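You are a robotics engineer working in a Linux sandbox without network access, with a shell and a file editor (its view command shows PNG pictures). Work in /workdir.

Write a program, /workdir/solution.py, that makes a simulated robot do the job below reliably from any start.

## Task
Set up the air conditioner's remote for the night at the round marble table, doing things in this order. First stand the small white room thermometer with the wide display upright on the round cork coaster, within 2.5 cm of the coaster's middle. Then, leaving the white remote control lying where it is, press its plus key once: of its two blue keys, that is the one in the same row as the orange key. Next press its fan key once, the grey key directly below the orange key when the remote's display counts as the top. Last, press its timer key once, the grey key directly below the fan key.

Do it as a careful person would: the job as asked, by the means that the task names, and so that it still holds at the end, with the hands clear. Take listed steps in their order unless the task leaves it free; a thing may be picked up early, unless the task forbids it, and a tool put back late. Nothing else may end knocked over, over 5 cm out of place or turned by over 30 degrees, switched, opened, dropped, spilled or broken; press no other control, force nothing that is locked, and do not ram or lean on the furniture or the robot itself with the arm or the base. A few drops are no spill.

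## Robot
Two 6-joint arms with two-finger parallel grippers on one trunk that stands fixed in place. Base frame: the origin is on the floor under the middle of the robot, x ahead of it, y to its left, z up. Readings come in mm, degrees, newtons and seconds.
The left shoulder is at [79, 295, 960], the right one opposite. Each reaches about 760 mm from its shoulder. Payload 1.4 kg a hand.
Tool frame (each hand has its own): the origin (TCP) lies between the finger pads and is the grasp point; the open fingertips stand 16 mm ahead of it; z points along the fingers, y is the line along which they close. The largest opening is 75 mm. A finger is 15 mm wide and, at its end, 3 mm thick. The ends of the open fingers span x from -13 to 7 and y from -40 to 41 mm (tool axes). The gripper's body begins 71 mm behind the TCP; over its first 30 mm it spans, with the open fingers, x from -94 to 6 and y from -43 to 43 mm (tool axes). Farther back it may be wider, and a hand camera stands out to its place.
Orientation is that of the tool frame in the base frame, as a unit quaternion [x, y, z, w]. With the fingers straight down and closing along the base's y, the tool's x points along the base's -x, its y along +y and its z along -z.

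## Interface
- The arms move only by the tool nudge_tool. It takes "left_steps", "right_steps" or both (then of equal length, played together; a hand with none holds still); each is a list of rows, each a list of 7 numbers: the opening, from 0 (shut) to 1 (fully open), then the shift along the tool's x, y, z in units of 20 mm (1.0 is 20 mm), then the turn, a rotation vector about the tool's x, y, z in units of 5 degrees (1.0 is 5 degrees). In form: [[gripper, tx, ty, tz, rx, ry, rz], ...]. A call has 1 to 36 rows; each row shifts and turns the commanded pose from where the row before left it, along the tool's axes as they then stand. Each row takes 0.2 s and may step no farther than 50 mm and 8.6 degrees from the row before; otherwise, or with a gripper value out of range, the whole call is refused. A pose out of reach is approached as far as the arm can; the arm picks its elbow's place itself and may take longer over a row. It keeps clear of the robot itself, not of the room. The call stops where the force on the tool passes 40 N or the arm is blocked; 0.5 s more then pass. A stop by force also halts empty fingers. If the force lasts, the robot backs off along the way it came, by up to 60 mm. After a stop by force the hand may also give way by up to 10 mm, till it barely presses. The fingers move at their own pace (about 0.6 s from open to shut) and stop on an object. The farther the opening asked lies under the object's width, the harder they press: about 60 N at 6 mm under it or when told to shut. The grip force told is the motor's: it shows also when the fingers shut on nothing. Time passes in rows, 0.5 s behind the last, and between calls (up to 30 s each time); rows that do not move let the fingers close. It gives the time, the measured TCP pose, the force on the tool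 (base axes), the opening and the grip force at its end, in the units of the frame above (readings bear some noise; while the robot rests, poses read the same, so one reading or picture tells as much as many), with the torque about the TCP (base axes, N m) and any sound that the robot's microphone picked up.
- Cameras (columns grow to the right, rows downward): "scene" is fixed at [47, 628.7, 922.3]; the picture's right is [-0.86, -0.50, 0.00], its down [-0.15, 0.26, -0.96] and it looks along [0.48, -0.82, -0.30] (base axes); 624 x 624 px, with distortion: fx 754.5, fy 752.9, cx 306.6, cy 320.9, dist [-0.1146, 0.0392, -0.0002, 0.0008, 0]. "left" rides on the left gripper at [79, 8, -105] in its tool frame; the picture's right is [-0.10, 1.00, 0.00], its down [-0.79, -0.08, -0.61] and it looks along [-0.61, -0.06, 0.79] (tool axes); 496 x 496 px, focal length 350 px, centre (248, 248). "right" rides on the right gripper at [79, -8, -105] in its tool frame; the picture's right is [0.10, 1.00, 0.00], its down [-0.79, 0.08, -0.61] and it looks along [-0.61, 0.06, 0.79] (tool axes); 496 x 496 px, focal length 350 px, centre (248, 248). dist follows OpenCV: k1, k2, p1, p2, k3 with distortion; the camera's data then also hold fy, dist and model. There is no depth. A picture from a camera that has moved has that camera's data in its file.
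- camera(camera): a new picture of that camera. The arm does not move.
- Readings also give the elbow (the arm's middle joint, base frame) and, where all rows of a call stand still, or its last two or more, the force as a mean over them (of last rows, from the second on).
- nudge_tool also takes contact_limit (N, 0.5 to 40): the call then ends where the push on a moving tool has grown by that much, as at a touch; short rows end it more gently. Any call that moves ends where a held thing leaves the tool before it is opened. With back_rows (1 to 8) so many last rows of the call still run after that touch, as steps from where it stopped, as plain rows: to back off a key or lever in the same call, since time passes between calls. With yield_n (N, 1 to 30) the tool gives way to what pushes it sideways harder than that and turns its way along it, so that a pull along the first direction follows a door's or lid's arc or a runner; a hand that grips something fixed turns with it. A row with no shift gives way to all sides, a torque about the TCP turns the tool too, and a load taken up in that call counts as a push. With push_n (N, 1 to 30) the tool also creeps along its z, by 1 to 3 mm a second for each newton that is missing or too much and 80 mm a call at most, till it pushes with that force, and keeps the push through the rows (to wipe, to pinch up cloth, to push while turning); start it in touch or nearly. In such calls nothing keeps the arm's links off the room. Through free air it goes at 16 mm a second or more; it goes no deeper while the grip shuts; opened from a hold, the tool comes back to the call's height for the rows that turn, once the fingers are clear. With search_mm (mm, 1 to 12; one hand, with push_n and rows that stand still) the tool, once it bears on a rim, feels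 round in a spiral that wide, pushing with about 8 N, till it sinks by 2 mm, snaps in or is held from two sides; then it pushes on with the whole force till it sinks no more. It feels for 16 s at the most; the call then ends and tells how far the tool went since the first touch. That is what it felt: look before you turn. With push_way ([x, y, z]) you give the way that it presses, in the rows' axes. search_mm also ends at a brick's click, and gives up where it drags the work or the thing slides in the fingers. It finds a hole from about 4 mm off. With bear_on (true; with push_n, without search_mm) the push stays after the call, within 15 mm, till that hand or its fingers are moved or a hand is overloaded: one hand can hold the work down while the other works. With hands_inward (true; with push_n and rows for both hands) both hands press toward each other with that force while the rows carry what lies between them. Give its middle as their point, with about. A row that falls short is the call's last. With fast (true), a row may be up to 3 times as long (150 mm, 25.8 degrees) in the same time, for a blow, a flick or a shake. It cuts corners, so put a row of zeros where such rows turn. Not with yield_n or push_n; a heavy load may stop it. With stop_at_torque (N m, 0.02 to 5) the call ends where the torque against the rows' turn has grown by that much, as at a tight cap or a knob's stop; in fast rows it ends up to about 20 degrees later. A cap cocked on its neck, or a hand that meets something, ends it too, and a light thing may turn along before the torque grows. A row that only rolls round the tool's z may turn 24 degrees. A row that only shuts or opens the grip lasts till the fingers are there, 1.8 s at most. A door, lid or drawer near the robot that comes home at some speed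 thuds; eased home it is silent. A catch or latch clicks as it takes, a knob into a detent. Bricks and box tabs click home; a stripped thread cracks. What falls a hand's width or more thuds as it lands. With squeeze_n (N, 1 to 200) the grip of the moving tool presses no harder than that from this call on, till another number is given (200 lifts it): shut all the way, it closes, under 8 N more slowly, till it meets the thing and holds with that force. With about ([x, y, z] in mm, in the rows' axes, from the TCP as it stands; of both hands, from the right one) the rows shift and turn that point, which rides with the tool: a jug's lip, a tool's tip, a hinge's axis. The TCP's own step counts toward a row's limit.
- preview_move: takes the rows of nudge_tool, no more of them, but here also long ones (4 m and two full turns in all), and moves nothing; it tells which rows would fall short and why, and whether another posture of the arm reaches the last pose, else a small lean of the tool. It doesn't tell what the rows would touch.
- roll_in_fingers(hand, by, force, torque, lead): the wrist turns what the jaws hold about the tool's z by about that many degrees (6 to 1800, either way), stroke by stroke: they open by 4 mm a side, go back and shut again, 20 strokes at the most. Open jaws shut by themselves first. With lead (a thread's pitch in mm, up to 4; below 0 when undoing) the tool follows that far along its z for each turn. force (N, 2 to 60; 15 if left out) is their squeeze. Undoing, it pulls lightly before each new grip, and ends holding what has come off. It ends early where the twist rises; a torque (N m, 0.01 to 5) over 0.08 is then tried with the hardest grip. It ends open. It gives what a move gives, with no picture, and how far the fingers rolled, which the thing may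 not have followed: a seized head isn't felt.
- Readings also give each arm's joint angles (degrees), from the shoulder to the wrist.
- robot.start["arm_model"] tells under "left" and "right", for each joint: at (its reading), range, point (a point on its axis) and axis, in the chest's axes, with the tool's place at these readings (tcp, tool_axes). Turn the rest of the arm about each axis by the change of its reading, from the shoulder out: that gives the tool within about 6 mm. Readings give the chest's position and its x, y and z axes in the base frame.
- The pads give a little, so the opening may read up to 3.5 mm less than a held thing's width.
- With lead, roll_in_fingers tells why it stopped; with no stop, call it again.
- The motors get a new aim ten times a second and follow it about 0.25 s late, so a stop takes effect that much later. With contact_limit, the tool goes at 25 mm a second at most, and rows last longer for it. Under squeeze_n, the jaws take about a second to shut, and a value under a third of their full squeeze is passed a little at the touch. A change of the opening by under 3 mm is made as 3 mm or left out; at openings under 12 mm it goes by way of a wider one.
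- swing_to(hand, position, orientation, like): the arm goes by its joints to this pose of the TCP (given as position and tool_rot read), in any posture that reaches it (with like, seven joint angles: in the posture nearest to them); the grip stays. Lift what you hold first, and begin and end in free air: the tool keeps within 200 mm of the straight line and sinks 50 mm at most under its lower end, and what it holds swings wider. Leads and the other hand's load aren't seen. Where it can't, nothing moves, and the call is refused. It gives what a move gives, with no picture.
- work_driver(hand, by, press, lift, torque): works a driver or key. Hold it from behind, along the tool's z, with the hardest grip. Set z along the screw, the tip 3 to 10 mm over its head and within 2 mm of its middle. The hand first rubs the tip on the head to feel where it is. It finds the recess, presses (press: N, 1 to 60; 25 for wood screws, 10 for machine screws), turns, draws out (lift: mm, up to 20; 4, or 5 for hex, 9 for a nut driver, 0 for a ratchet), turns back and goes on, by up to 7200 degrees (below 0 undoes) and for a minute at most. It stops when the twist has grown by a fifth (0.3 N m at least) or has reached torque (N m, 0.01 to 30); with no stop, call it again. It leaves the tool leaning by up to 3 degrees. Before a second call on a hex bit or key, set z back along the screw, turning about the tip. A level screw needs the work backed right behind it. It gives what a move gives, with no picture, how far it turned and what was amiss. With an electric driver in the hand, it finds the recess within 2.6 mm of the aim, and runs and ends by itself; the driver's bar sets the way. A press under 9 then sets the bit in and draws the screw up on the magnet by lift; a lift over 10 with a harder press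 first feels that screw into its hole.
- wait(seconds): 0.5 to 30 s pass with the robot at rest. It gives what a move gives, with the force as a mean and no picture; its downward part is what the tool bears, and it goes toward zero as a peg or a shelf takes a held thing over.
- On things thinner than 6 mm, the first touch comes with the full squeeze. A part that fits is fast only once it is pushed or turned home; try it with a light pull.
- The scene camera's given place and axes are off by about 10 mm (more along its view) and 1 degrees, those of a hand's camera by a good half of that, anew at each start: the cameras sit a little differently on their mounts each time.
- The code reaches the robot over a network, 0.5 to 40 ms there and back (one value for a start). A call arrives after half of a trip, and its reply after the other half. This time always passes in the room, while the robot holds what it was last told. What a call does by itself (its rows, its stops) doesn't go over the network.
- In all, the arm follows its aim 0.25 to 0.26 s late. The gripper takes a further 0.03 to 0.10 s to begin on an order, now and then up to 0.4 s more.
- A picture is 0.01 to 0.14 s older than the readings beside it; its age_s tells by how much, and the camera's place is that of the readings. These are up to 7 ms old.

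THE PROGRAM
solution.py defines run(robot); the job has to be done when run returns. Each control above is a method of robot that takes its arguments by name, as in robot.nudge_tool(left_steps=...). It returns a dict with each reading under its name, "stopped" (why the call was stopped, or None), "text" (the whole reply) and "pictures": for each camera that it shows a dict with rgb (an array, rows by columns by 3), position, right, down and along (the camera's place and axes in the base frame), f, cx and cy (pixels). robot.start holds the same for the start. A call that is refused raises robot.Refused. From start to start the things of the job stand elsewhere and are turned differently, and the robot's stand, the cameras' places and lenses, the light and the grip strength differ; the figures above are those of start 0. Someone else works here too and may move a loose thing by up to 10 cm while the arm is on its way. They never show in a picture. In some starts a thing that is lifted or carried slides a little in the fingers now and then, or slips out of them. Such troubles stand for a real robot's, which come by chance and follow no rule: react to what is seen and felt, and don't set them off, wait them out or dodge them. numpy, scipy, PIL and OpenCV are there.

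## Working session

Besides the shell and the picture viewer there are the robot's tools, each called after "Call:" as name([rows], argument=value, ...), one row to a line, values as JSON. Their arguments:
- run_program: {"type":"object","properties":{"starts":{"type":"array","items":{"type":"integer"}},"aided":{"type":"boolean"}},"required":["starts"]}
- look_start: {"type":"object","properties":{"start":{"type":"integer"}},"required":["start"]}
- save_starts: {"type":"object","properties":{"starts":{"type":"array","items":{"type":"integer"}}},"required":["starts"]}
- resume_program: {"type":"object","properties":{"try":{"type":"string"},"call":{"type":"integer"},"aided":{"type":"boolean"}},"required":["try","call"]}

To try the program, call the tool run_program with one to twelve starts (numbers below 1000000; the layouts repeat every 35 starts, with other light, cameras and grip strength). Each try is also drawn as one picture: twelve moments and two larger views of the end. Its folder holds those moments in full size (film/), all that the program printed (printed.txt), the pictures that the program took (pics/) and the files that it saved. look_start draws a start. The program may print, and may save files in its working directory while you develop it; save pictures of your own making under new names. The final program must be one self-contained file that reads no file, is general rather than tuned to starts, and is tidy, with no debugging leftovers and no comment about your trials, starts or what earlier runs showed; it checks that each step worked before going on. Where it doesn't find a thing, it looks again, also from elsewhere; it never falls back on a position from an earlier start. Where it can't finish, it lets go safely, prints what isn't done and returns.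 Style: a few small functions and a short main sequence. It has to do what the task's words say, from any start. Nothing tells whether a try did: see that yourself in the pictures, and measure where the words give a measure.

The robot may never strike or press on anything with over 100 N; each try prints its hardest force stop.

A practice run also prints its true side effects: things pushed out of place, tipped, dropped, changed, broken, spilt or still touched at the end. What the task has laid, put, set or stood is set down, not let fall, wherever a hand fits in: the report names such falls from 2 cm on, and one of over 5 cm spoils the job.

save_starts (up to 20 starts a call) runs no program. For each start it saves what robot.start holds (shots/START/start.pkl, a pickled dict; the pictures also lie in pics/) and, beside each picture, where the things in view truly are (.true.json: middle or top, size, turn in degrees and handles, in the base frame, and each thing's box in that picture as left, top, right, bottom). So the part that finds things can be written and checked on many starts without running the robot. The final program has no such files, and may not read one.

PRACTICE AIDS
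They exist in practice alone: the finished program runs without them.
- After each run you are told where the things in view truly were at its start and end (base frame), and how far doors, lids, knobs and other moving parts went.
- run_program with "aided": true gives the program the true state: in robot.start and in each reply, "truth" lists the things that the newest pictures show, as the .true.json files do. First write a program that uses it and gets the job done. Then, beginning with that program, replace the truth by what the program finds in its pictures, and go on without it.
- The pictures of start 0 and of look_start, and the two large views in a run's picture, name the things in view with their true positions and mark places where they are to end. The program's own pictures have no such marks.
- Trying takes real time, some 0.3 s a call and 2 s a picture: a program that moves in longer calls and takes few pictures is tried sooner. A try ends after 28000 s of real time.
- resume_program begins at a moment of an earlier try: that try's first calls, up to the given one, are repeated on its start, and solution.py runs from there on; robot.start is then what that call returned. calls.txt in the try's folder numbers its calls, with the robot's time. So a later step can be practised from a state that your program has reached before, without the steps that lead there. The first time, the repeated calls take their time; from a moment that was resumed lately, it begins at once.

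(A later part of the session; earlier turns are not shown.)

Call:
run_program(starts=[9,24,12,6], aided=true)

```text
start 9: the program ran to its end; ended at 129 s after 119 calls; force stops 0; side effects: none; picture: runs/019_start9/film.png
truly, at the start (base frame, mm): room thermometer middle [309.0, 111.0, 592.0], turned -90.0 degrees; coaster top [480.0, 139.0, 556.0], turned 42.0 degrees; white remote plus key middle [418.0, -29.0, 573.0], slid to -0.0 (shut 0.0, open 1.0); white remote fan key middle [396.0, 5.0, 573.0], slid to -0.0 (shut 0.0, open 1.0); white remote timer key middle [377.0, 4.0, 573.0], slid to -0.0 (shut 0.0, open 1.0); white remote light key middle [379.0, -31.0, 573.0], slid to -0.0 (shut 0.0, open 1.0); white remote minus key middle [398.0, -30.0, 573.0], slid to -0.0 (shut 0.0, open 1.0); white remote turbo key middle [378.0, -14.0, 573.0], slid to -0.0 (shut 0.0, open 1.0); white remote swing key middle [397.0, -13.0, 573.0], slid to -0.0 (shut 0.0, open 1.0); white remote mode key middle [417.0, -11.0, 573.0], slid to -0.0 (shut 0.0, open 1.0); white remote control middle [397.0, -13.0, 561.0], turned -86.0 degrees; white remote power key middle [416.0, 6.0, 573.0], slid to -0.0 (shut 0.0, open 1.0); round marble table middle [445.0, 18.0, 275.0], turned -90.0 degrees; remote stand middle [624.0, -62.0, 600.0], turned -90.0 degrees; coaster middle [480.0, 139.0, 553.0], turned 42.0 degrees
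truly, at the end (base frame, mm): room thermometer middle [539.0, 126.0, 598.0], turned -17.0 degrees; coaster top [493.0, 136.0, 556.0], turned 38.0 degrees; white remote plus key middle [418.0, -29.0, 573.0], slid to -0.0 (shut 0.0, open 1.0); coaster middle [493.0, 136.0, 553.0], turned 38.0 degrees; white remote control middle [397.0, -13.0, 561.0], turned -86.0 degrees; round marble table middle [445.0, 18.0, 275.0], turned -90.0 degrees; remote stand middle [624.0, -62.0, 600.0], turned -90.0 degrees
truly, parts that move: white remote plus key slides from 0 (shut) to 1 (open) mm: -0 at the start, -0 to -0 on the way, -0 at the end; white remote fan key slides from 0 (shut) to 1 (open) mm: -0 at the start, -0 to -0 on the way, -0 at the end; white remote timer key slides from 0 (shut) to 1 (open) mm: -0 at the start, -0 to -0 on the way, -0 at the end; white remote light key slides from 0 (shut) to 1 (open) mm: -0 at the start, -0 to -0 on the way, -0 at the end; white remote minus key slides from 0 (shut) to 1 (open) mm: -0 at the start, -0 to -0 on the way, -0 at the end; white remote turbo key slides from 0 (shut) to 1 (open) mm: -0 at the start, -0 to -0 on the way, -0 at the end; white remote swing key slides from 0 (shut) to 1 (open) mm: -0 at the start, -0 to -0 on the way, -0 at the end; white remote mode key slides from 0 (shut) to 1 (open) mm: -0 at the start, -0 to -0 on the way, -0 at the end
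Starting over: the coaster is no longer where it was.
Starting over: the thermometer is out of reach.
Starting over: the coaster is no longer where it was.
Traceback (most recent call last):
  File "solution.py", line 568, in stand_thermometer
    coaster = carry(hand, coaster, remote)
  File "solution.py", line 528, in carry
    coaster = track(view, COASTER, coaster, leeway)
  File "solution.py", line 449, in track
    raise Trouble(f"the {model.name} is no longer where it was")
<run_path>.Trouble: the coaster is no longer where it was

During handling of the above exception, another exception occurred:

Traceback (most recent call last):
  File "solution.py", line 689, in run
    try: _run(_Robot(robot))
         ~~~~^^^^^^^^^^^^^^^
  File "solution.py", line 634, in run
    stand_thermometer(left)
    ~~~~~~~~~~~~~~~~~^^^^^^
  File "solution.py", line 575, in stand_thermometer
    let_go(hand)
    ~~~~~~^^^^^^
  File "solution.py", line 552, in let_go
    hand.move(hand.pose.at - 65 * flat(heading(hand.pose.axes[:, 2])) + 60 * UP, step=15)
    ~~~~~~~~~^^^^^^^^^^^^^^^^^^^^^^^^^^^^^^^^^^^^^^^^^^^^^^^^^^^^^^^^^^^^^^^^^^^^^^^^^^^^
  File "solution.py", line 360, in move
    self.play(self.rows_for(at - self.pose.at, axes, step) + [REST])
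    ~~~~~~~~~^^^^^^^^^^^^^^^^^^^^^^^^^^^^^^^^^^^^^^^^^^^^^^^^^^^^^^^
  File "solution.py", line 327, in play
    raise Trouble(f"the {self.side} arm can't get there")
<run_path>.Trouble: the left arm can't get there

heard  looks 29

start 24: the program ran to its end; ended at 414 s after 270 calls; force stops 0; side effects: none; picture: runs/019_start24/film.png
truly, at the start (base frame, mm): room thermometer middle [448.0, 153.0, 592.0], turned -90.0 degrees; coaster top [628.0, 160.0, 556.0], turned 129.0 degrees; white remote plus key middle [518.0, -29.0, 573.0], slid to -0.0 (shut 0.0, open 1.0); white remote fan key middle [496.0, 5.0, 573.0], slid to -0.0 (shut 0.0, open 1.0); white remote timer key middle [477.0, 4.0, 573.0], slid to -0.0 (shut 0.0, open 1.0); white remote light key middle [479.0, -32.0, 573.0], slid to -0.0 (shut 0.0, open 1.0); white remote turbo key middle [478.0, -14.0, 573.0], slid to -0.0 (shut 0.0, open 1.0); white remote minus key middle [498.0, -30.0, 573.0], slid to -0.0 (shut 0.0, open 1.0); white remote swing key middle [497.0, -13.0, 573.0], slid to -0.0 (shut 0.0, open 1.0); white remote mode key middle [517.0, -11.0, 573.0], slid to -0.0 (shut 0.0, open 1.0); white remote control middle [497.0, -13.0, 561.0], turned -86.0 degrees; white remote power key middle [516.0, 6.0, 573.0], slid to -0.0 (shut 0.0, open 1.0); coaster middle [628.0, 160.0, 553.0], turned 129.0 degrees; round marble table middle [545.0, 18.0, 275.0], turned -90.0 degrees
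truly, at the end (base frame, mm): room thermometer middle [629.0, 161.0, 598.0], turned -12.0 degrees; coaster top [628.0, 160.0, 556.0], turned 129.0 degrees; white remote plus key middle [517.0, -30.0, 573.0], slid to -0.0 (shut 0.0, open 1.0); white remote fan key middle [495.0, 4.0, 573.0], slid to -0.0 (shut 0.0, open 1.0); white remote timer key middle [476.0, 3.0, 573.0], slid to -0.0 (shut 0.0, open 1.0); white remote light key middle [479.0, -32.0, 573.0], slid to -0.0 (shut 0.0, open 1.0); white remote minus key middle [497.0, -31.0, 573.0], slid to -0.0 (shut 0.0, open 1.0); coaster middle [628.0, 160.0, 553.0], turned 129.0 degrees; white remote turbo key middle [477.0, -15.0, 573.0], slid to -0.0 (shut 0.0, open 1.0); white remote swing key middle [496.0, -13.0, 573.0], slid to -0.0 (shut 0.0, open 1.0); white remote mode key middle [516.0, -12.0, 573.0], slid to -0.0 (shut 0.0, open 1.0); white remote power key middle [515.0, 6.0, 573.0], slid to -0.0 (shut 0.0, open 1.0); white remote control middle [497.0, -13.0, 561.0], turned -86.0 degrees
truly, parts that move: white remote plus key slides from 0 (shut) to 1 (open) mm: -0 at the start, -0 to -0 on the way, -0 at the end; white remote fan key slides from 0 (shut) to 1 (open) mm: -0 at the start, -0 to -0 on the way, -0 at the end; white remote timer key slides from 0 (shut) to 1 (open) mm: -0 at the start, -0 to -0 on the way, -0 at the end; white remote light key slides from 0 (shut) to 1 (open) mm: -0 at the start, -0 to -0 on the way, -0 at the end; white remote turbo key slides from 0 (shut) to 1 (open) mm: -0 at the start, -0 to -0 on the way, -0 at the end; white remote minus key slides from 0 (shut) to 1 (open) mm: -0 at the start, -0 to -0 on the way, -0 at the end; white remote swing key slides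 from 0 (shut) to 1 (open) mm: -0 at the start, -0 to -0 on the way, -0 at the end; white remote mode key slides from 0 (shut) to 1 (open) mm: -0 at the start, -0 to -0 on the way, -0 at the end
heard 1 1 1 1 1 1 1 1 1 1 3 1 1 1 1 1 1 1 1 1 1 looks 30

start 12: the program ran to its end; ended at 395 s after 260 calls; force stops 0; side effects: none; picture: runs/019_start12/film.png
truly, at the start (base frame, mm): room thermometer middle [320.0, 0.0, 592.0], turned -90.0 degrees; coaster top [515.0, 67.0, 556.0], turned -3.0 degrees; white remote plus key middle [468.0, -79.0, 573.0], slid to -0.0 (shut 0.0, open 1.0); white remote fan key middle [446.0, -45.0, 573.0], slid to -0.0 (shut 0.0, open 1.0); white remote timer key middle [427.0, -46.0, 573.0], slid to -0.0 (shut 0.0, open 1.0); white remote light key middle [429.0, -82.0, 573.0], slid to -0.0 (shut 0.0, open 1.0); white remote minus key middle [448.0, -80.0, 573.0], slid to -0.0 (shut 0.0, open 1.0); white remote turbo key middle [428.0, -64.0, 573.0], slid to -0.0 (shut 0.0, open 1.0); white remote swing key middle [447.0, -63.0, 573.0], slid to -0.0 (shut 0.0, open 1.0); white remote mode key middle [467.0, -61.0, 573.0], slid to -0.0 (shut 0.0, open 1.0); white remote control middle [447.0, -63.0, 561.0], turned -86.0 degrees; white remote power key middle [466.0, -44.0, 573.0], slid to -0.0 (shut 0.0, open 1.0); coaster middle [515.0, 67.0, 553.0], turned -3.0 degrees; remote stand middle [674.0, -112.0, 600.0], turned -90.0 degrees; round marble table middle [494.0, -32.0, 275.0], turned -90.0 degrees
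truly, at the end (base frame, mm): room thermometer middle [517.0, 69.0, 598.0], turned -26.0 degrees; coaster top [515.0, 67.0, 556.0], turned -3.0 degrees; white remote plus key middle [468.0, -79.0, 573.0], slid to -0.0 (shut 0.0, open 1.0); white remote fan key middle [445.0, -45.0, 573.0], slid to -0.0 (shut 0.0, open 1.0); white remote timer key middle [426.0, -47.0, 573.0], slid to -0.0 (shut 0.0, open 1.0); white remote light key middle [429.0, -82.0, 573.0], slid to -0.0 (shut 0.0, open 1.0); white remote minus key middle [448.0, -80.0, 573.0], slid to -0.0 (shut 0.0, open 1.0); white remote turbo key middle [428.0, -64.0, 573.0], slid to -0.0 (shut 0.0, open 1.0); white remote swing key middle [447.0, -63.0, 573.0], slid to -0.0 (shut 0.0, open 1.0); white remote mode key middle [467.0, -62.0, 573.0], slid to -0.0 (shut 0.0, open 1.0); white remote control middle [447.0, -63.0, 561.0], turned -86.0 degrees; white remote power key middle [465.0, -44.0, 573.0], slid to -0.0 (shut 0.0, open 1.0); coaster middle [515.0, 67.0, 553.0], turned -3.0 degrees; remote stand middle [674.0, -112.0, 600.0], turned -90.0 degrees
truly, parts that move: white remote plus key slides from 0 (shut) to 1 (open) mm: -0 at the start, -0 to -0 on the way, -0 at the end; white remote fan key slides from 0 (shut) to 1 (open) mm: -0 at the start, -0 to -0 on the way, -0 at the end; white remote timer key slides from 0 (shut) to 1 (open) mm: -0 at the start, -0 to -0 on the way, -0 at the end; white remote light key slides from 0 (shut) to 1 (open) mm: -0 at the start, -0 to -0 on the way, -0 at the end; white remote minus key slides from 0 (shut) to 1 (open) mm: -0 at the start, -0 to -0 on the way, -0 at the end; white remote turbo key slides from 0 (shut) to 1 (open) mm: -0 at the start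, -0 to -0 on the way, -0 at the end; white remote swing key slides from 0 (shut) to 1 (open) mm: -0 at the start, -0 to -0 on the way, -0 at the end; white remote mode key slides from 0 (shut) to 1 (open) mm: -0 at the start, -0 to -0 on the way, -0 at the end
heard 1 1 1 1 1 1 1 1 1 1 1 1 1 1 1 1 1 1 1 1 1 looks 30

start 6: the program ran to its end; ended at 418 s after 275 calls; force stops 0; side effects: none; picture: runs/019_start6/film.png
truly, at the start (base frame, mm): room thermometer middle [366.0, 103.0, 592.0], turned -90.0 degrees; coaster top [478.0, 38.0, 556.0], turned 82.0 degrees; white remote plus key middle [418.0, -129.0, 573.0], slid to -0.0 (shut 0.0, open 1.0); white remote fan key middle [396.0, -95.0, 573.0], slid to -0.0 (shut 0.0, open 1.0); white remote timer key middle [377.0, -96.0, 573.0], slid to -0.0 (shut 0.0, open 1.0); white remote light key middle [379.0, -131.0, 573.0], slid to -0.0 (shut 0.0, open 1.0); white remote minus key middle [398.0, -130.0, 573.0], slid to -0.0 (shut 0.0, open 1.0); white remote turbo key middle [378.0, -114.0, 573.0], slid to -0.0 (shut 0.0, open 1.0); white remote swing key middle [397.0, -113.0, 573.0], slid to -0.0 (shut 0.0, open 1.0); white remote mode key middle [417.0, -111.0, 573.0], slid to -0.0 (shut 0.0, open 1.0); white remote control middle [397.0, -113.0, 561.0], turned -86.0 degrees; white remote power key middle [416.0, -94.0, 573.0], slid to -0.0 (shut 0.0, open 1.0); coaster middle [478.0, 38.0, 553.0], turned 82.0 degrees; round marble table middle [444.0, -82.0, 275.0], turned -90.0 degrees; remote stand middle [624.0, -162.0, 600.0], turned -90.0 degrees
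truly, at the end (base frame, mm): room thermometer middle [479.0, 39.0, 598.0], turned -32.0 degrees; coaster top [478.0, 38.0, 556.0], turned 82.0 degrees; white remote plus key middle [417.0, -129.0, 573.0], slid to -0.0 (shut 0.0, open 1.0); white remote fan key middle [395.0, -96.0, 573.0], slid to -0.0 (shut 0.0, open 1.0); white remote timer key middle [376.0, -97.0, 573.0], slid to -0.0 (shut 0.0, open 1.0); white remote light key middle [378.0, -132.0, 573.0], slid to -0.0 (shut 0.0, open 1.0); white remote minus key middle [397.0, -131.0, 573.0], slid to -0.0 (shut 0.0, open 1.0); white remote turbo key middle [377.0, -115.0, 573.0], slid to -0.0 (shut 0.0, open 1.0); white remote swing key middle [396.0, -113.0, 573.0], slid to -0.0 (shut 0.0, open 1.0); white remote mode key middle [416.0, -112.0, 573.0], slid to -0.0 (shut 0.0, open 1.0); white remote control middle [396.0, -113.0, 561.0], turned -86.0 degrees; white remote power key middle [415.0, -94.0, 573.0], slid to -0.0 (shut 0.0, open 1.0); remote stand middle [624.0, -162.0, 600.0], turned -90.0 degrees; coaster middle [478.0, 38.0, 553.0], turned 82.0 degrees; round marble table middle [444.0, -82.0, 275.0], turned -90.0 degrees
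truly, parts that move: white remote plus key slides from 0 (shut) to 1 (open) mm: -0 at the start, -0 to -0 on the way, -0 at the end; white remote fan key slides from 0 (shut) to 1 (open) mm: -0 at the start, -0 to -0 on the way, -0 at the end; white remote timer key slides from 0 (shut) to 1 (open) mm: -0 at the start, -0 to -0 on the way, -0 at the end; white remote light key slides from 0 (shut) to 1 (open) mm: -0 at the start, -0 to -0 on the way, -0 at the end; white remote minus key slides from 0 (shut) to 1 (open) mm: -0 at the start, -0 to -0 on the way, -0 at the end; white remote turbo key slides from 0 (shut) to 1 (open) mm: -0 at the start, -0 to -0 on the way, -0 at the end; white remote swing key slides from 0 (shut) to 1 (open) mm: -0 at the start, -0 to -0 on the way, -0 at the end; white remote mode key slides from 0 (shut) to 1 (open) mm: -0 at the start, -0 to -0 on the way, -0 at the end
heard 1 1 1 1 1 1 1 1 1 1 1 1 1 1 1 1 1 1 1 1 1 looks 30
```

```bash
cd /workdir; ls; cat vis.py
```

```text
ba_remote.pkl
ba_remote.py
ba_remote2.py
ba_th.py
build.sh
cal1.py
cal2.py
cal3.py
cal4.py
core.py
dbg.py
disp.py
exp1.py
exp2.py
exp3.py
exp4.py
exp5.py
exp6.py
exp7.py
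exp8.py
exp9.py
explib.py
gate.pkl
hand.py
kin.py
mont.py
mp.py
ov.py
pics
res.py
runs
shots
solution.py
st.py
start0
steps.py
steps_old.py
summ.py
t_det.py
t_fing.py
t_g.py
t_gate.py
t_gate2.py
t_rem.py
t_tab.py
t_th.py
tail.py
vis.py
vis_old.py
vw.py
from collections import namedtuple
from contextlib import suppress
from itertools import product

import cv2
import numpy as np
from scipy.ndimage import map_coordinates
from scipy.spatial.transform import Rotation

UP = np.array([0.0, 0.0, 1.0])
TABLE_Z = 550.0

# ---------------------------------------------------------------- shapes

Pose = namedtuple("Pose", "at axes")
Fit = namedtuple("Fit", "pose match seen")
Model = namedtuple("Model", "name parts probes yaws")
ORIGIN = Pose(np.zeros(3), np.eye(3))


def turn(axis, degrees):
    return Rotation.from_rotvec(np.multiply(axis, degrees), degrees=True).as_matrix()


def placed(pose, points):
    return np.asarray(points, float) @ pose.axes.T + pose.at


def joined(frame, pose):
    """A pose given in a frame, as seen from outside it."""
    return Pose(placed(frame, pose.at), frame.axes @ pose.axes)


def within(frame, pose):
    """A pose as seen from a frame."""
    return Pose((pose.at - frame.at) @ frame.axes, frame.axes.T @ pose.axes)


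def heading(vector):
    return np.degrees(np.arctan2(vector[1], vector[0]))


def flat(direction):
    return turn(UP, direction)[:, 0]


def apart(a, b):
    return np.linalg.norm((a - b)[:2])


def slab(xs, ys, zs, radius):
    """Corner points of an upright prism whose outline is a rounded rectangle."""
    count = 4 * max(3, int(1.5 * radius ** 0.5))
    angles = (np.arange(count) + 0.5) * 2 * np.pi / count
    x = np.where(np.cos(angles) > 0, xs[1] - radius, xs[0] + radius) + radius * np.cos(angles)
    y = np.where(np.sin(angles) > 0, ys[1] - radius, ys[0] + radius) + radius * np.sin(angles)
    return np.vstack([np.c_[x, y, np.full(count, z)] for z in zs])


def block(xs, ys, zs, radius):
    """Surface points of a box with rounded edges."""
    ways = np.array([way for way in product(range(3), repeat=3) if 2 in way]) + 0.01
    ways /= np.linalg.norm(ways, axis=1)[:, None]
    corners = zip(product(xs, ys, zs), product((-1, 1), repeat=3))
    return np.vstack([corner + radius * (ways - 1) * signs for corner, signs in corners])


def disc(radius, zs):
    angles = np.linspace(0, 2 * np.pi, 120, endpoint=False)
    return np.vstack([np.c_[radius * np.cos(angles), radius * np.sin(angles), np.full(120, z)] for z in zs])


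def key_shape(name, length, width, radius):
    x, y, z = KEYS[name]
    return slab((x - length / 2, x + length / 2), (y - width / 2, y + width / 2), (22, z), radius)


KEYS = {"power": (20, 17.6, 23.4), "plus": (20, -17.6, 23.4), "minus": (0.3, -17.6, 23.4),
        "fan": (0.3, 17.6, 23.4), "timer": (-19.4, 17.6, 23.4)}

MARBLE_RADIUS = 271.6
TABLE = Model("table", [("marble edge", disc(MARBLE_RADIUS, [0]))],
              [("marble", disc(245, [0])[::3]), ("wood", disc(290, [0])[::3])], [0])
COASTER = Model("coaster", [("cork", disc(50, [0, 6]))],
                [("cork", np.vstack([disc(40, [6])[::15], disc(18, [6])[::30]])), ("no cork", disc(62, [0])[::15])], [0])
THERMOMETER = Model(
    "thermometer",
    [("white/bright/dark", block((-16, 1.4), (-44.5, 44.5), (5, 84), 5.3)),
     ("white/bright/dark", block((0, 4.4), (-39.4, 39.4), (10, 79.2), 0.3)),
     ("slate", block((-24.4, 25), (-34.4, 34.4), (0, 7), 1.8))],
    [("case", [(-6, y, z) for y in (-38, -20, 0, 20, 38) for z in (20, 50, 78)]),
     ("no marble", [(x, y, 3) for x in (-21, 21) for y in (-30, 0, 30)]),
     ("no case", [(-6, y, z) for y in (-58, 58) for z in (20, 70)])],
    range(0, 180, 15))
REMOTE = Model(
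    "remote",
    [("dark", key_shape("power", 12.3, 13.7, 5.6)), ("dark", key_shape("plus", 12.2, 13.2, 2.6)),
     ("dark", key_shape("minus", 12.2, 13.2, 2.6)), ("bright", slab((34.1, 65.8), (-17.65, 17.65), [22.2], 0.3)),
     ("dark", slab((30, 70), (-22.35, 22.35), [22.1], 5.3))],
    [("green", [(x, y, 22) for x in (38, 50, 62) for y in (-13, 13)]),
     ("slate", [(x, y, 23) for x in (-4, 4, 16, 24) for y in (-22, -13)]),
     ("plastic", [(x, y, 22) for x in (-40, -70) for y in (-20, 20)])],
    range(0, 360, 10))
REMOTE_BODY = [("plastic", block((-81, 81), (-27.5, 27.5), (0, 23), 2))]

FINGERTIP = np.array([(6, 0, 16), (6, 2, 16), (-4, 0, 16), (-4, 2, 16), (6, 0, -3), (6, 6.5, -3), (-27, 0, -3), (-27, 6.5, -3)], float)
FINGER_ROOT = np.array([(6, 0, -3), (6, 6.5, -3), (-27, 0, -3), (-27, 6.5, -3), (6, 0, -60), (6, 33, -60), (-80, 0, -60), (-80, 33, -60)], float)


def fingers(opening, shapes):
    return [("dark", (shape + (0, opening / 2, 0)) * (1, side, 1)) for shape in shapes for side in (1, -1)]


# ---------------------------------------------------------------- vision

def ramp(values, zero, one):
    return np.clip((values - zero) / (one - zero), 0, 1)


def colour_maps(rgb):
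    """How well each pixel suits each material, judged against the marble's own colour."""
    light = cv2.GaussianBlur(rgb.astype(np.float32), (0, 0), 1) + 4
    grey, yellow, red = light[..., 1], np.log(light[..., 1] / light[..., 2]), np.log(light[..., 0] / light[..., 1])
    stone = (grey > 80) & (yellow > 0.1) & (red < 0.2)
    stone[len(stone) // 2:] = False
    if not stone.any():
        stone[:] = True
    grey, yellow, red = grey / np.median(grey[stone]), yellow - np.median(yellow[stone]), red - np.median(red[stone])
    lit, pale = ramp(grey, 0.3, 0.55), ramp(yellow, -0.02, -0.12)
    cork = ramp(cv2.GaussianBlur(red, (0, 0), 1), 0.05, 0.22) * ramp(red, 0.45, 0.35)
    wood = ramp(red, 0.15, 0.3) * ramp(grey, 0.45, 0.3)
    green = ramp(red, -0.04, -0.09) * ramp(yellow, -0.18, -0.12) * lit
    marble = (1 - pale) * lit * (1 - cork) * (1 - green)
    case = np.maximum(pale * lit, green)
    border = np.minimum(cv2.dilate(wood, np.ones((13, 13))), cv2.dilate(marble, np.ones((13, 13)))) > 0.5
    return {"bright": 2 * grey, "dark": -2 * grey, "marble": marble, "no marble": 1 - marble, "wood": wood,
            "marble edge": np.where(border, 2 * grey, np.nan),
            "cork": cork, "no cork": 1 - cork, "white": pale * lit, "case": case, "no case": 1 - case,
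            "slate": ramp(grey, 0.8, 0.2) * ramp(red, 0.2, 0.05), "plastic": ramp(yellow, 0, -0.2) * lit, "green": green}


def camera_pose(picture):
    axes = np.array([picture["right"], picture["down"], picture["along"]]).T
    return Pose(np.array(picture["position"], float), Rotation.from_matrix(axes).as_matrix())


class View:
    """A hand camera's picture, the camera's pose, and which pixels are hidden."""

    def __init__(self, picture):
        self.maps = colour_maps(picture["rgb"])
        self.focal, self.centre = picture["f"], np.array([picture["cx"], picture["cy"]]) - 0.5
        self.camera, self.table = camera_pose(picture), None
        self.hidden = np.zeros(picture["rgb"].shape[:2], np.uint8)

    def project(self, points):
        local = (points - self.camera.at) @ self.camera.axes
        return self.focal * local[..., :2] / np.maximum(local[..., 2:], 5) + self.centre

    def read(self, image, pixels, outside=0.0):
        return map_coordinates(image, [pixels[..., 1], pixels[..., 0]], order=1, cval=outside, output=np.float32)

    def cover(self, mask, points, margin):
        hull = cv2.convexHull(np.round(self.project(points)).astype(np.int32))
        cv2.fillConvexPoly(mask, hull, 1)
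        cv2.polylines(mask, [hull], True, 1, 2 * margin + 1)

    def hide(self, parts, pose):
        for _, points in parts:
            self.cover(self.hidden, placed(pose, points), 4)


def outline(view, points, hidden):
    """Visible points on a convex body's silhouette, with their outward normals in the picture."""
    pixels = view.project(points)
    start = cv2.convexHull(pixels.astype(np.float32), returnPoints=False)[:, 0]
    end = np.roll(start, -1)
    sides = pixels[end] - pixels[start]
    lengths = np.linalg.norm(sides, axis=1) + 1e-9
    way = np.r_[0, np.cumsum(np.minimum(lengths, 400))]
    marks = np.interp(np.arange(0, way[-1] - 0.1, 2.5), way, np.arange(len(way)))
    side, share = marks.astype(int), marks[:, None] % 1
    samples = (1 - share) * points[start[side]] + share * points[end[side]]
    normals = (sides / lengths[:, None])[side, ::-1] * (1, -1)
    visible = view.read(hidden, view.project(samples), outside=1) == 0
    return samples[visible], normals[visible], len(marks)


def edges(view, parts, pose, reach):
    """Silhouette points, their normals, and how far along each the picture's edge lies (nan: no edge)."""
    hidden, found, total = view.hidden.copy(), [], 0
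    offsets = np.arange(-reach - 1, reach + 1.1, 0.5)
    for cues, shape in parts:
        points, normals, count = outline(view, placed(pose, shape), hidden)
        view.cover(hidden, placed(pose, shape), 1)
        pixels = view.project(points)[:, None] + offsets[:, None] * normals[:, None]
        profiles = np.array([view.read(view.maps[cue], pixels, np.nan) for cue in cues.split("/")])
        profiles[:, view.read(view.hidden, pixels) > 0] = np.nan
        step = np.nan_to_num(profiles[..., :-4] - profiles[..., 4:]).max(axis=0)
        middle = offsets[2:-2]
        best = np.argmax(step * np.exp(-0.5 * (middle / reach) ** 2), axis=1)
        peak = step[np.arange(len(step)), best]
        weight = np.clip(step - 0.6 * peak[:, None], 0, None) * (abs(middle - middle[best, None]) <= 2)
        gap = weight @ middle / (weight.sum(axis=1) + 1e-9)
        found.append((points, normals, np.where(peak > 0.2, gap, np.nan)))
        total += count
    return (*(np.concatenate(column) for column in zip(*found)), total)


def fit(view, parts, pose, prior, slack, reach=16):
    """Pull a model onto the picture's edges; slack (mm, then degrees) is how far it may stray from prior."""
    stiffness = 1 / np.r_[slack[:3], np.radians(slack[3:])] ** 2
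    for reach in np.r_[np.geomspace(reach, 3, 7), 3, 3, 3].round():
        points, normals, gaps, _ = edges(view, parts, pose, reach)
        points, normals, gaps = (a[np.isfinite(gaps)] for a in (points, normals, gaps))
        pull = np.stack([((view.project(points + 0.1 * axis) - view.project(points)) * normals).sum(1) * 10
                         for axis in np.eye(3)], axis=1)
        slopes = np.c_[pull, np.cross(points - pose.at, pull)]
        stray = np.r_[pose.at - prior.at, Rotation.from_matrix(pose.axes @ prior.axes.T).as_rotvec()]
        change = np.zeros(6)
        for _ in range(4):
            weights = 1 / (1 + ((gaps - slopes @ change) / (reach / 3)) ** 2) / (reach / 2) ** 2
            change = np.linalg.solve((slopes.T * weights) @ slopes + np.diag(stiffness),
                                     (slopes.T * weights) @ gaps - stiffness * stray)
        pose = Pose(pose.at + change[:3], Rotation.from_rotvec(change[3:]).as_matrix() @ pose.axes)
    _, _, gaps, total = edges(view, parts, pose, 3)
    return Fit(pose, np.sum(abs(gaps) < 1.6) / max(len(gaps), 30), len(gaps) / max(total, 1))


def guesses(view, model, middle, radius, spacing, count):
    """The most promising upright poses on a grid over the table, going by colour alone."""
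    steps = np.arange(-radius, radius + 1, spacing)
    grid = np.stack(np.meshgrid(steps, steps, [0]), -1).reshape(-1, 3)
    grid = grid[np.linalg.norm(grid, axis=1) <= radius] + (middle[0], middle[1], TABLE_Z)
    scores = np.zeros((len(model.yaws), len(grid)))
    for material, probes in model.probes:
        votes = (2 * view.maps[material] - 1) * (view.hidden == 0)
        for row, yaw in zip(scores, model.yaws):
            row += view.read(votes, view.project(grid[:, None] + probes @ turn(UP, yaw).T)).mean(axis=1)
    poses = []
    for _ in range(count):
        row, column = np.unravel_index(scores.argmax(), scores.shape)
        poses.append(Pose(grid[column], turn(UP, model.yaws[row])))
        alike = abs((np.array(model.yaws) - model.yaws[row] + 180) % 360 - 180) <= 30
        scores[np.ix_(alike, np.linalg.norm(grid - grid[column], axis=1) < 6 * spacing)] = -9
    return poses
```

```bash
cd /workdir; cat hand.py
```

```text
def upright(pose):
    return Pose(pose.at, turn(UP, heading(pose.axes[:, 0])))


def refine(view, model, guess):
    return fit(view, model.parts, guess, upright(guess), (30, 30, 4, 1.5, 1.5, 20))


def colouring(view, model, pose):
    """How far the picture has the model's colours at this pose, from 0 to 1."""
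    scores = []
    for material, probes in model.probes:
        pixels = view.project(placed(pose, probes))
        pixels = pixels[view.read(view.hidden, pixels, outside=1) == 0]
        scores.append(view.read(view.maps[material], pixels).sum() / max(len(pixels), 1))
    return np.mean(scores)


def locate(view, model, expected=None):
    """Where the thing stands in this view, or None. Near the expected pose, its outline alone will do."""
    poses = guesses(view, model, view.table, MARBLE_RADIUS, 5, 6) + ([expected] if expected else [])
    if model is THERMOMETER:
        poses += [Pose(p.at - 12 * p.axes[:, 0], turn(UP, 180) @ p.axes) for p in poses]
    best, best_score = None, 0
    for pose, match, seen in (refine(view, model, pose) for pose in poses):
        known = expected and apart(pose.at, expected.at) < 35
        score = match if known else match * colouring(view, model, pose)
        if seen > 0.2 and score > (0.45 if known else 0.6) and score * seen ** 0.3 > best_score:
            best, best_score = pose, score * seen ** 0.3
    return best


# ---------------------------------------------------------------- motion

SWIVEL, SHOULDER, ELBOW, WRIST = np.eye(7)[[0, 1, 3, 4]]
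TIP = (6, 0, 16)
REST = np.zeros(6)


class Trouble(Exception):
    """A step did not go as planned."""


class Hand:
    """One arm. Its pose is the motors' reading, corrected by what its camera last saw of the table."""

    def __init__(self, robot, side):
        self.robot, self.side, self.grip, self.clicks = robot, side, 1.0, 0
        self.note(robot.start)
        self.arm = robot.start["arm_model"][side]
        self.shoulder = np.r_[self.arm["point"][0][:2], TABLE_Z]
        self.mount = within(self.reading, camera_pose(robot.start["pictures"][side]))
        self.finger_fit = Fit(ORIGIN, 0, 0)
        self.error, self.table, self.load = ORIGIN, None, None

    def note(self, reply):
        self.reading = Pose(np.array(reply[self.side + "_position"]),
                            Rotation.from_quat(reply[self.side + "_tool_rot"]).as_matrix())
        self.opening, self.joints = reply[self.side + "_width"], np.array(reply[self.side + "_joint angles"])

    @property
    def pose(self):
        return Pose(self.reading.at + self.error.at, self.error.axes @ self.reading.axes)

    def steps(self, rows):
        return {self.side + "_steps": [[self.grip, *map(float, row)] for row in rows]}

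    def can_play(self, rows):
        return "fall short" not in self.robot.preview_move(**self.steps(rows))["text"]

    def play(self, rows):
        for first in range(0, len(rows), 36):
            reply = self.robot.nudge_tool(**self.steps(rows[first:first + 36]))
            self.note(reply)
            self.clicks += str(reply.get("heard")).count("click")
            if reply["stopped"]:
                raise Trouble(f"the {self.side} arm stopped: {reply['stopped']}")
            if "out of reach" in reply["text"]:
                raise Trouble(f"the {self.side} arm can't get there")

    def rows_for(self, shift, axes=None, step=30):
        spin = np.zeros(3) if axes is None else Rotation.from_matrix(self.pose.axes.T @ axes).as_rotvec(degrees=True)
        count = int(np.ceil(max(1, np.linalg.norm(shift) / step, np.linalg.norm(spin) / min(8, step / 3))))
        return [np.r_[shift @ self.reading.axes @ turn(spin, i / count) / 20, spin / 5] / count for i in range(count)]

    def bent(self, changes):
        """The tool's pose in the chest's axes if the joints were turned by these angles."""
        pose = Pose(np.array(self.arm["tcp"]), np.array(self.arm["tool_axes"]).T)
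        angles = self.joints + changes - self.arm["at"]
        for point, axis, angle in reversed(list(zip(self.arm["point"], self.arm["axis"], angles))):
            pose = joined(Pose(point - turn(axis, angle) @ point, turn(axis, angle)), pose)
        return pose

    def joint_rows(self, changes, count):
        poses = [self.bent(changes * share) for share in np.linspace(0, 1, count + 1)]
        steps = map(within, poses, poses[1:])
        return [np.r_[at / 20, Rotation.from_matrix(axes).as_rotvec(degrees=True) / 5] for at, axes in steps]

    def tip_way(self, joint):
        """How the fingertip moves for each degree of a joint's turn."""
        return placed(self.bent(joint / 2), TIP) - placed(self.bent(-joint / 2), TIP)

    def tip_rows(self, shift, step):
        """Rows that shift the fingertip with the elbow held still, as its stick and slip would shake the tip."""
        joints = np.array([SWIVEL, SHOULDER, WRIST])
        changes = shift @ np.linalg.inv([self.tip_way(joint) for joint in joints]) @ joints
        return self.joint_rows(changes, int(np.linalg.norm(shift) / step) + 1)

    def move(self, at, axes=None, step=30, tolerance=None):
        """Go straight to a pose; with a tolerance, make up for what the joints' friction leaves undone."""
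        for _ in range(6):
            self.play(self.rows_for(at - self.pose.at, axes, step) + [REST])
            if tolerance is None or np.linalg.norm(at - self.pose.at) < tolerance:
                return
            axes = None

    def set_grip(self, grip):
        self.grip = grip
        self.play([REST] * 3)

    def look(self):
        """A new view, levelled on the table's edge, with the gripper masked out."""
        view = View(self.robot.camera(camera=self.side)["pictures"][self.side])
        self.reading = joined(view.camera, within(self.mount, ORIGIN))
        if self.opening > 70:
            view.camera = self.mount
            result = fit(view, fingers(self.opening, [FINGERTIP]), ORIGIN, ORIGIN, (6, 6, 6, 0.3, 0.3, 0.3), 24)
            self.finger_fit = max(self.finger_fit, result, key=lambda r: r.match)
        camera = within(self.finger_fit.pose, self.mount)
        view.camera = camera
        view.hide(fingers(self.opening, [FINGERTIP, FINGER_ROOT]), ORIGIN)
        view.hidden[int(view.project(np.array([6, 0, -55]))[1]):] = 1
        view.camera = joined(self.pose, camera)
        self.level(view)
        view.camera, view.table = joined(self.pose, camera), self.table
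        return view

    def level(self, view):
        if self.table is None:
            guess, slack = guesses(view, TABLE, self.pose.at, 400, 10, 1)[0], (40, 40, 8, 4, 4, 0.1)
        else:
            guess, slack = Pose(self.table, np.eye(3)), (15, 15, 8, 1.5, 1.5, 0.1)
        table, match, seen = fit(view, TABLE.parts, guess, guess, slack, 32)
        if match > 0.5 and seen > 0.1:
            tilt = Rotation.align_vectors([UP], [table.axes[:, 2]])[0].as_matrix()
            middle = self.pose.at + tilt @ (table.at - self.pose.at)
            self.error = Pose(self.error.at + UP * (TABLE_Z - middle[2]), tilt @ self.error.axes)
            self.table = np.r_[middle[:2], TABLE_Z]
```

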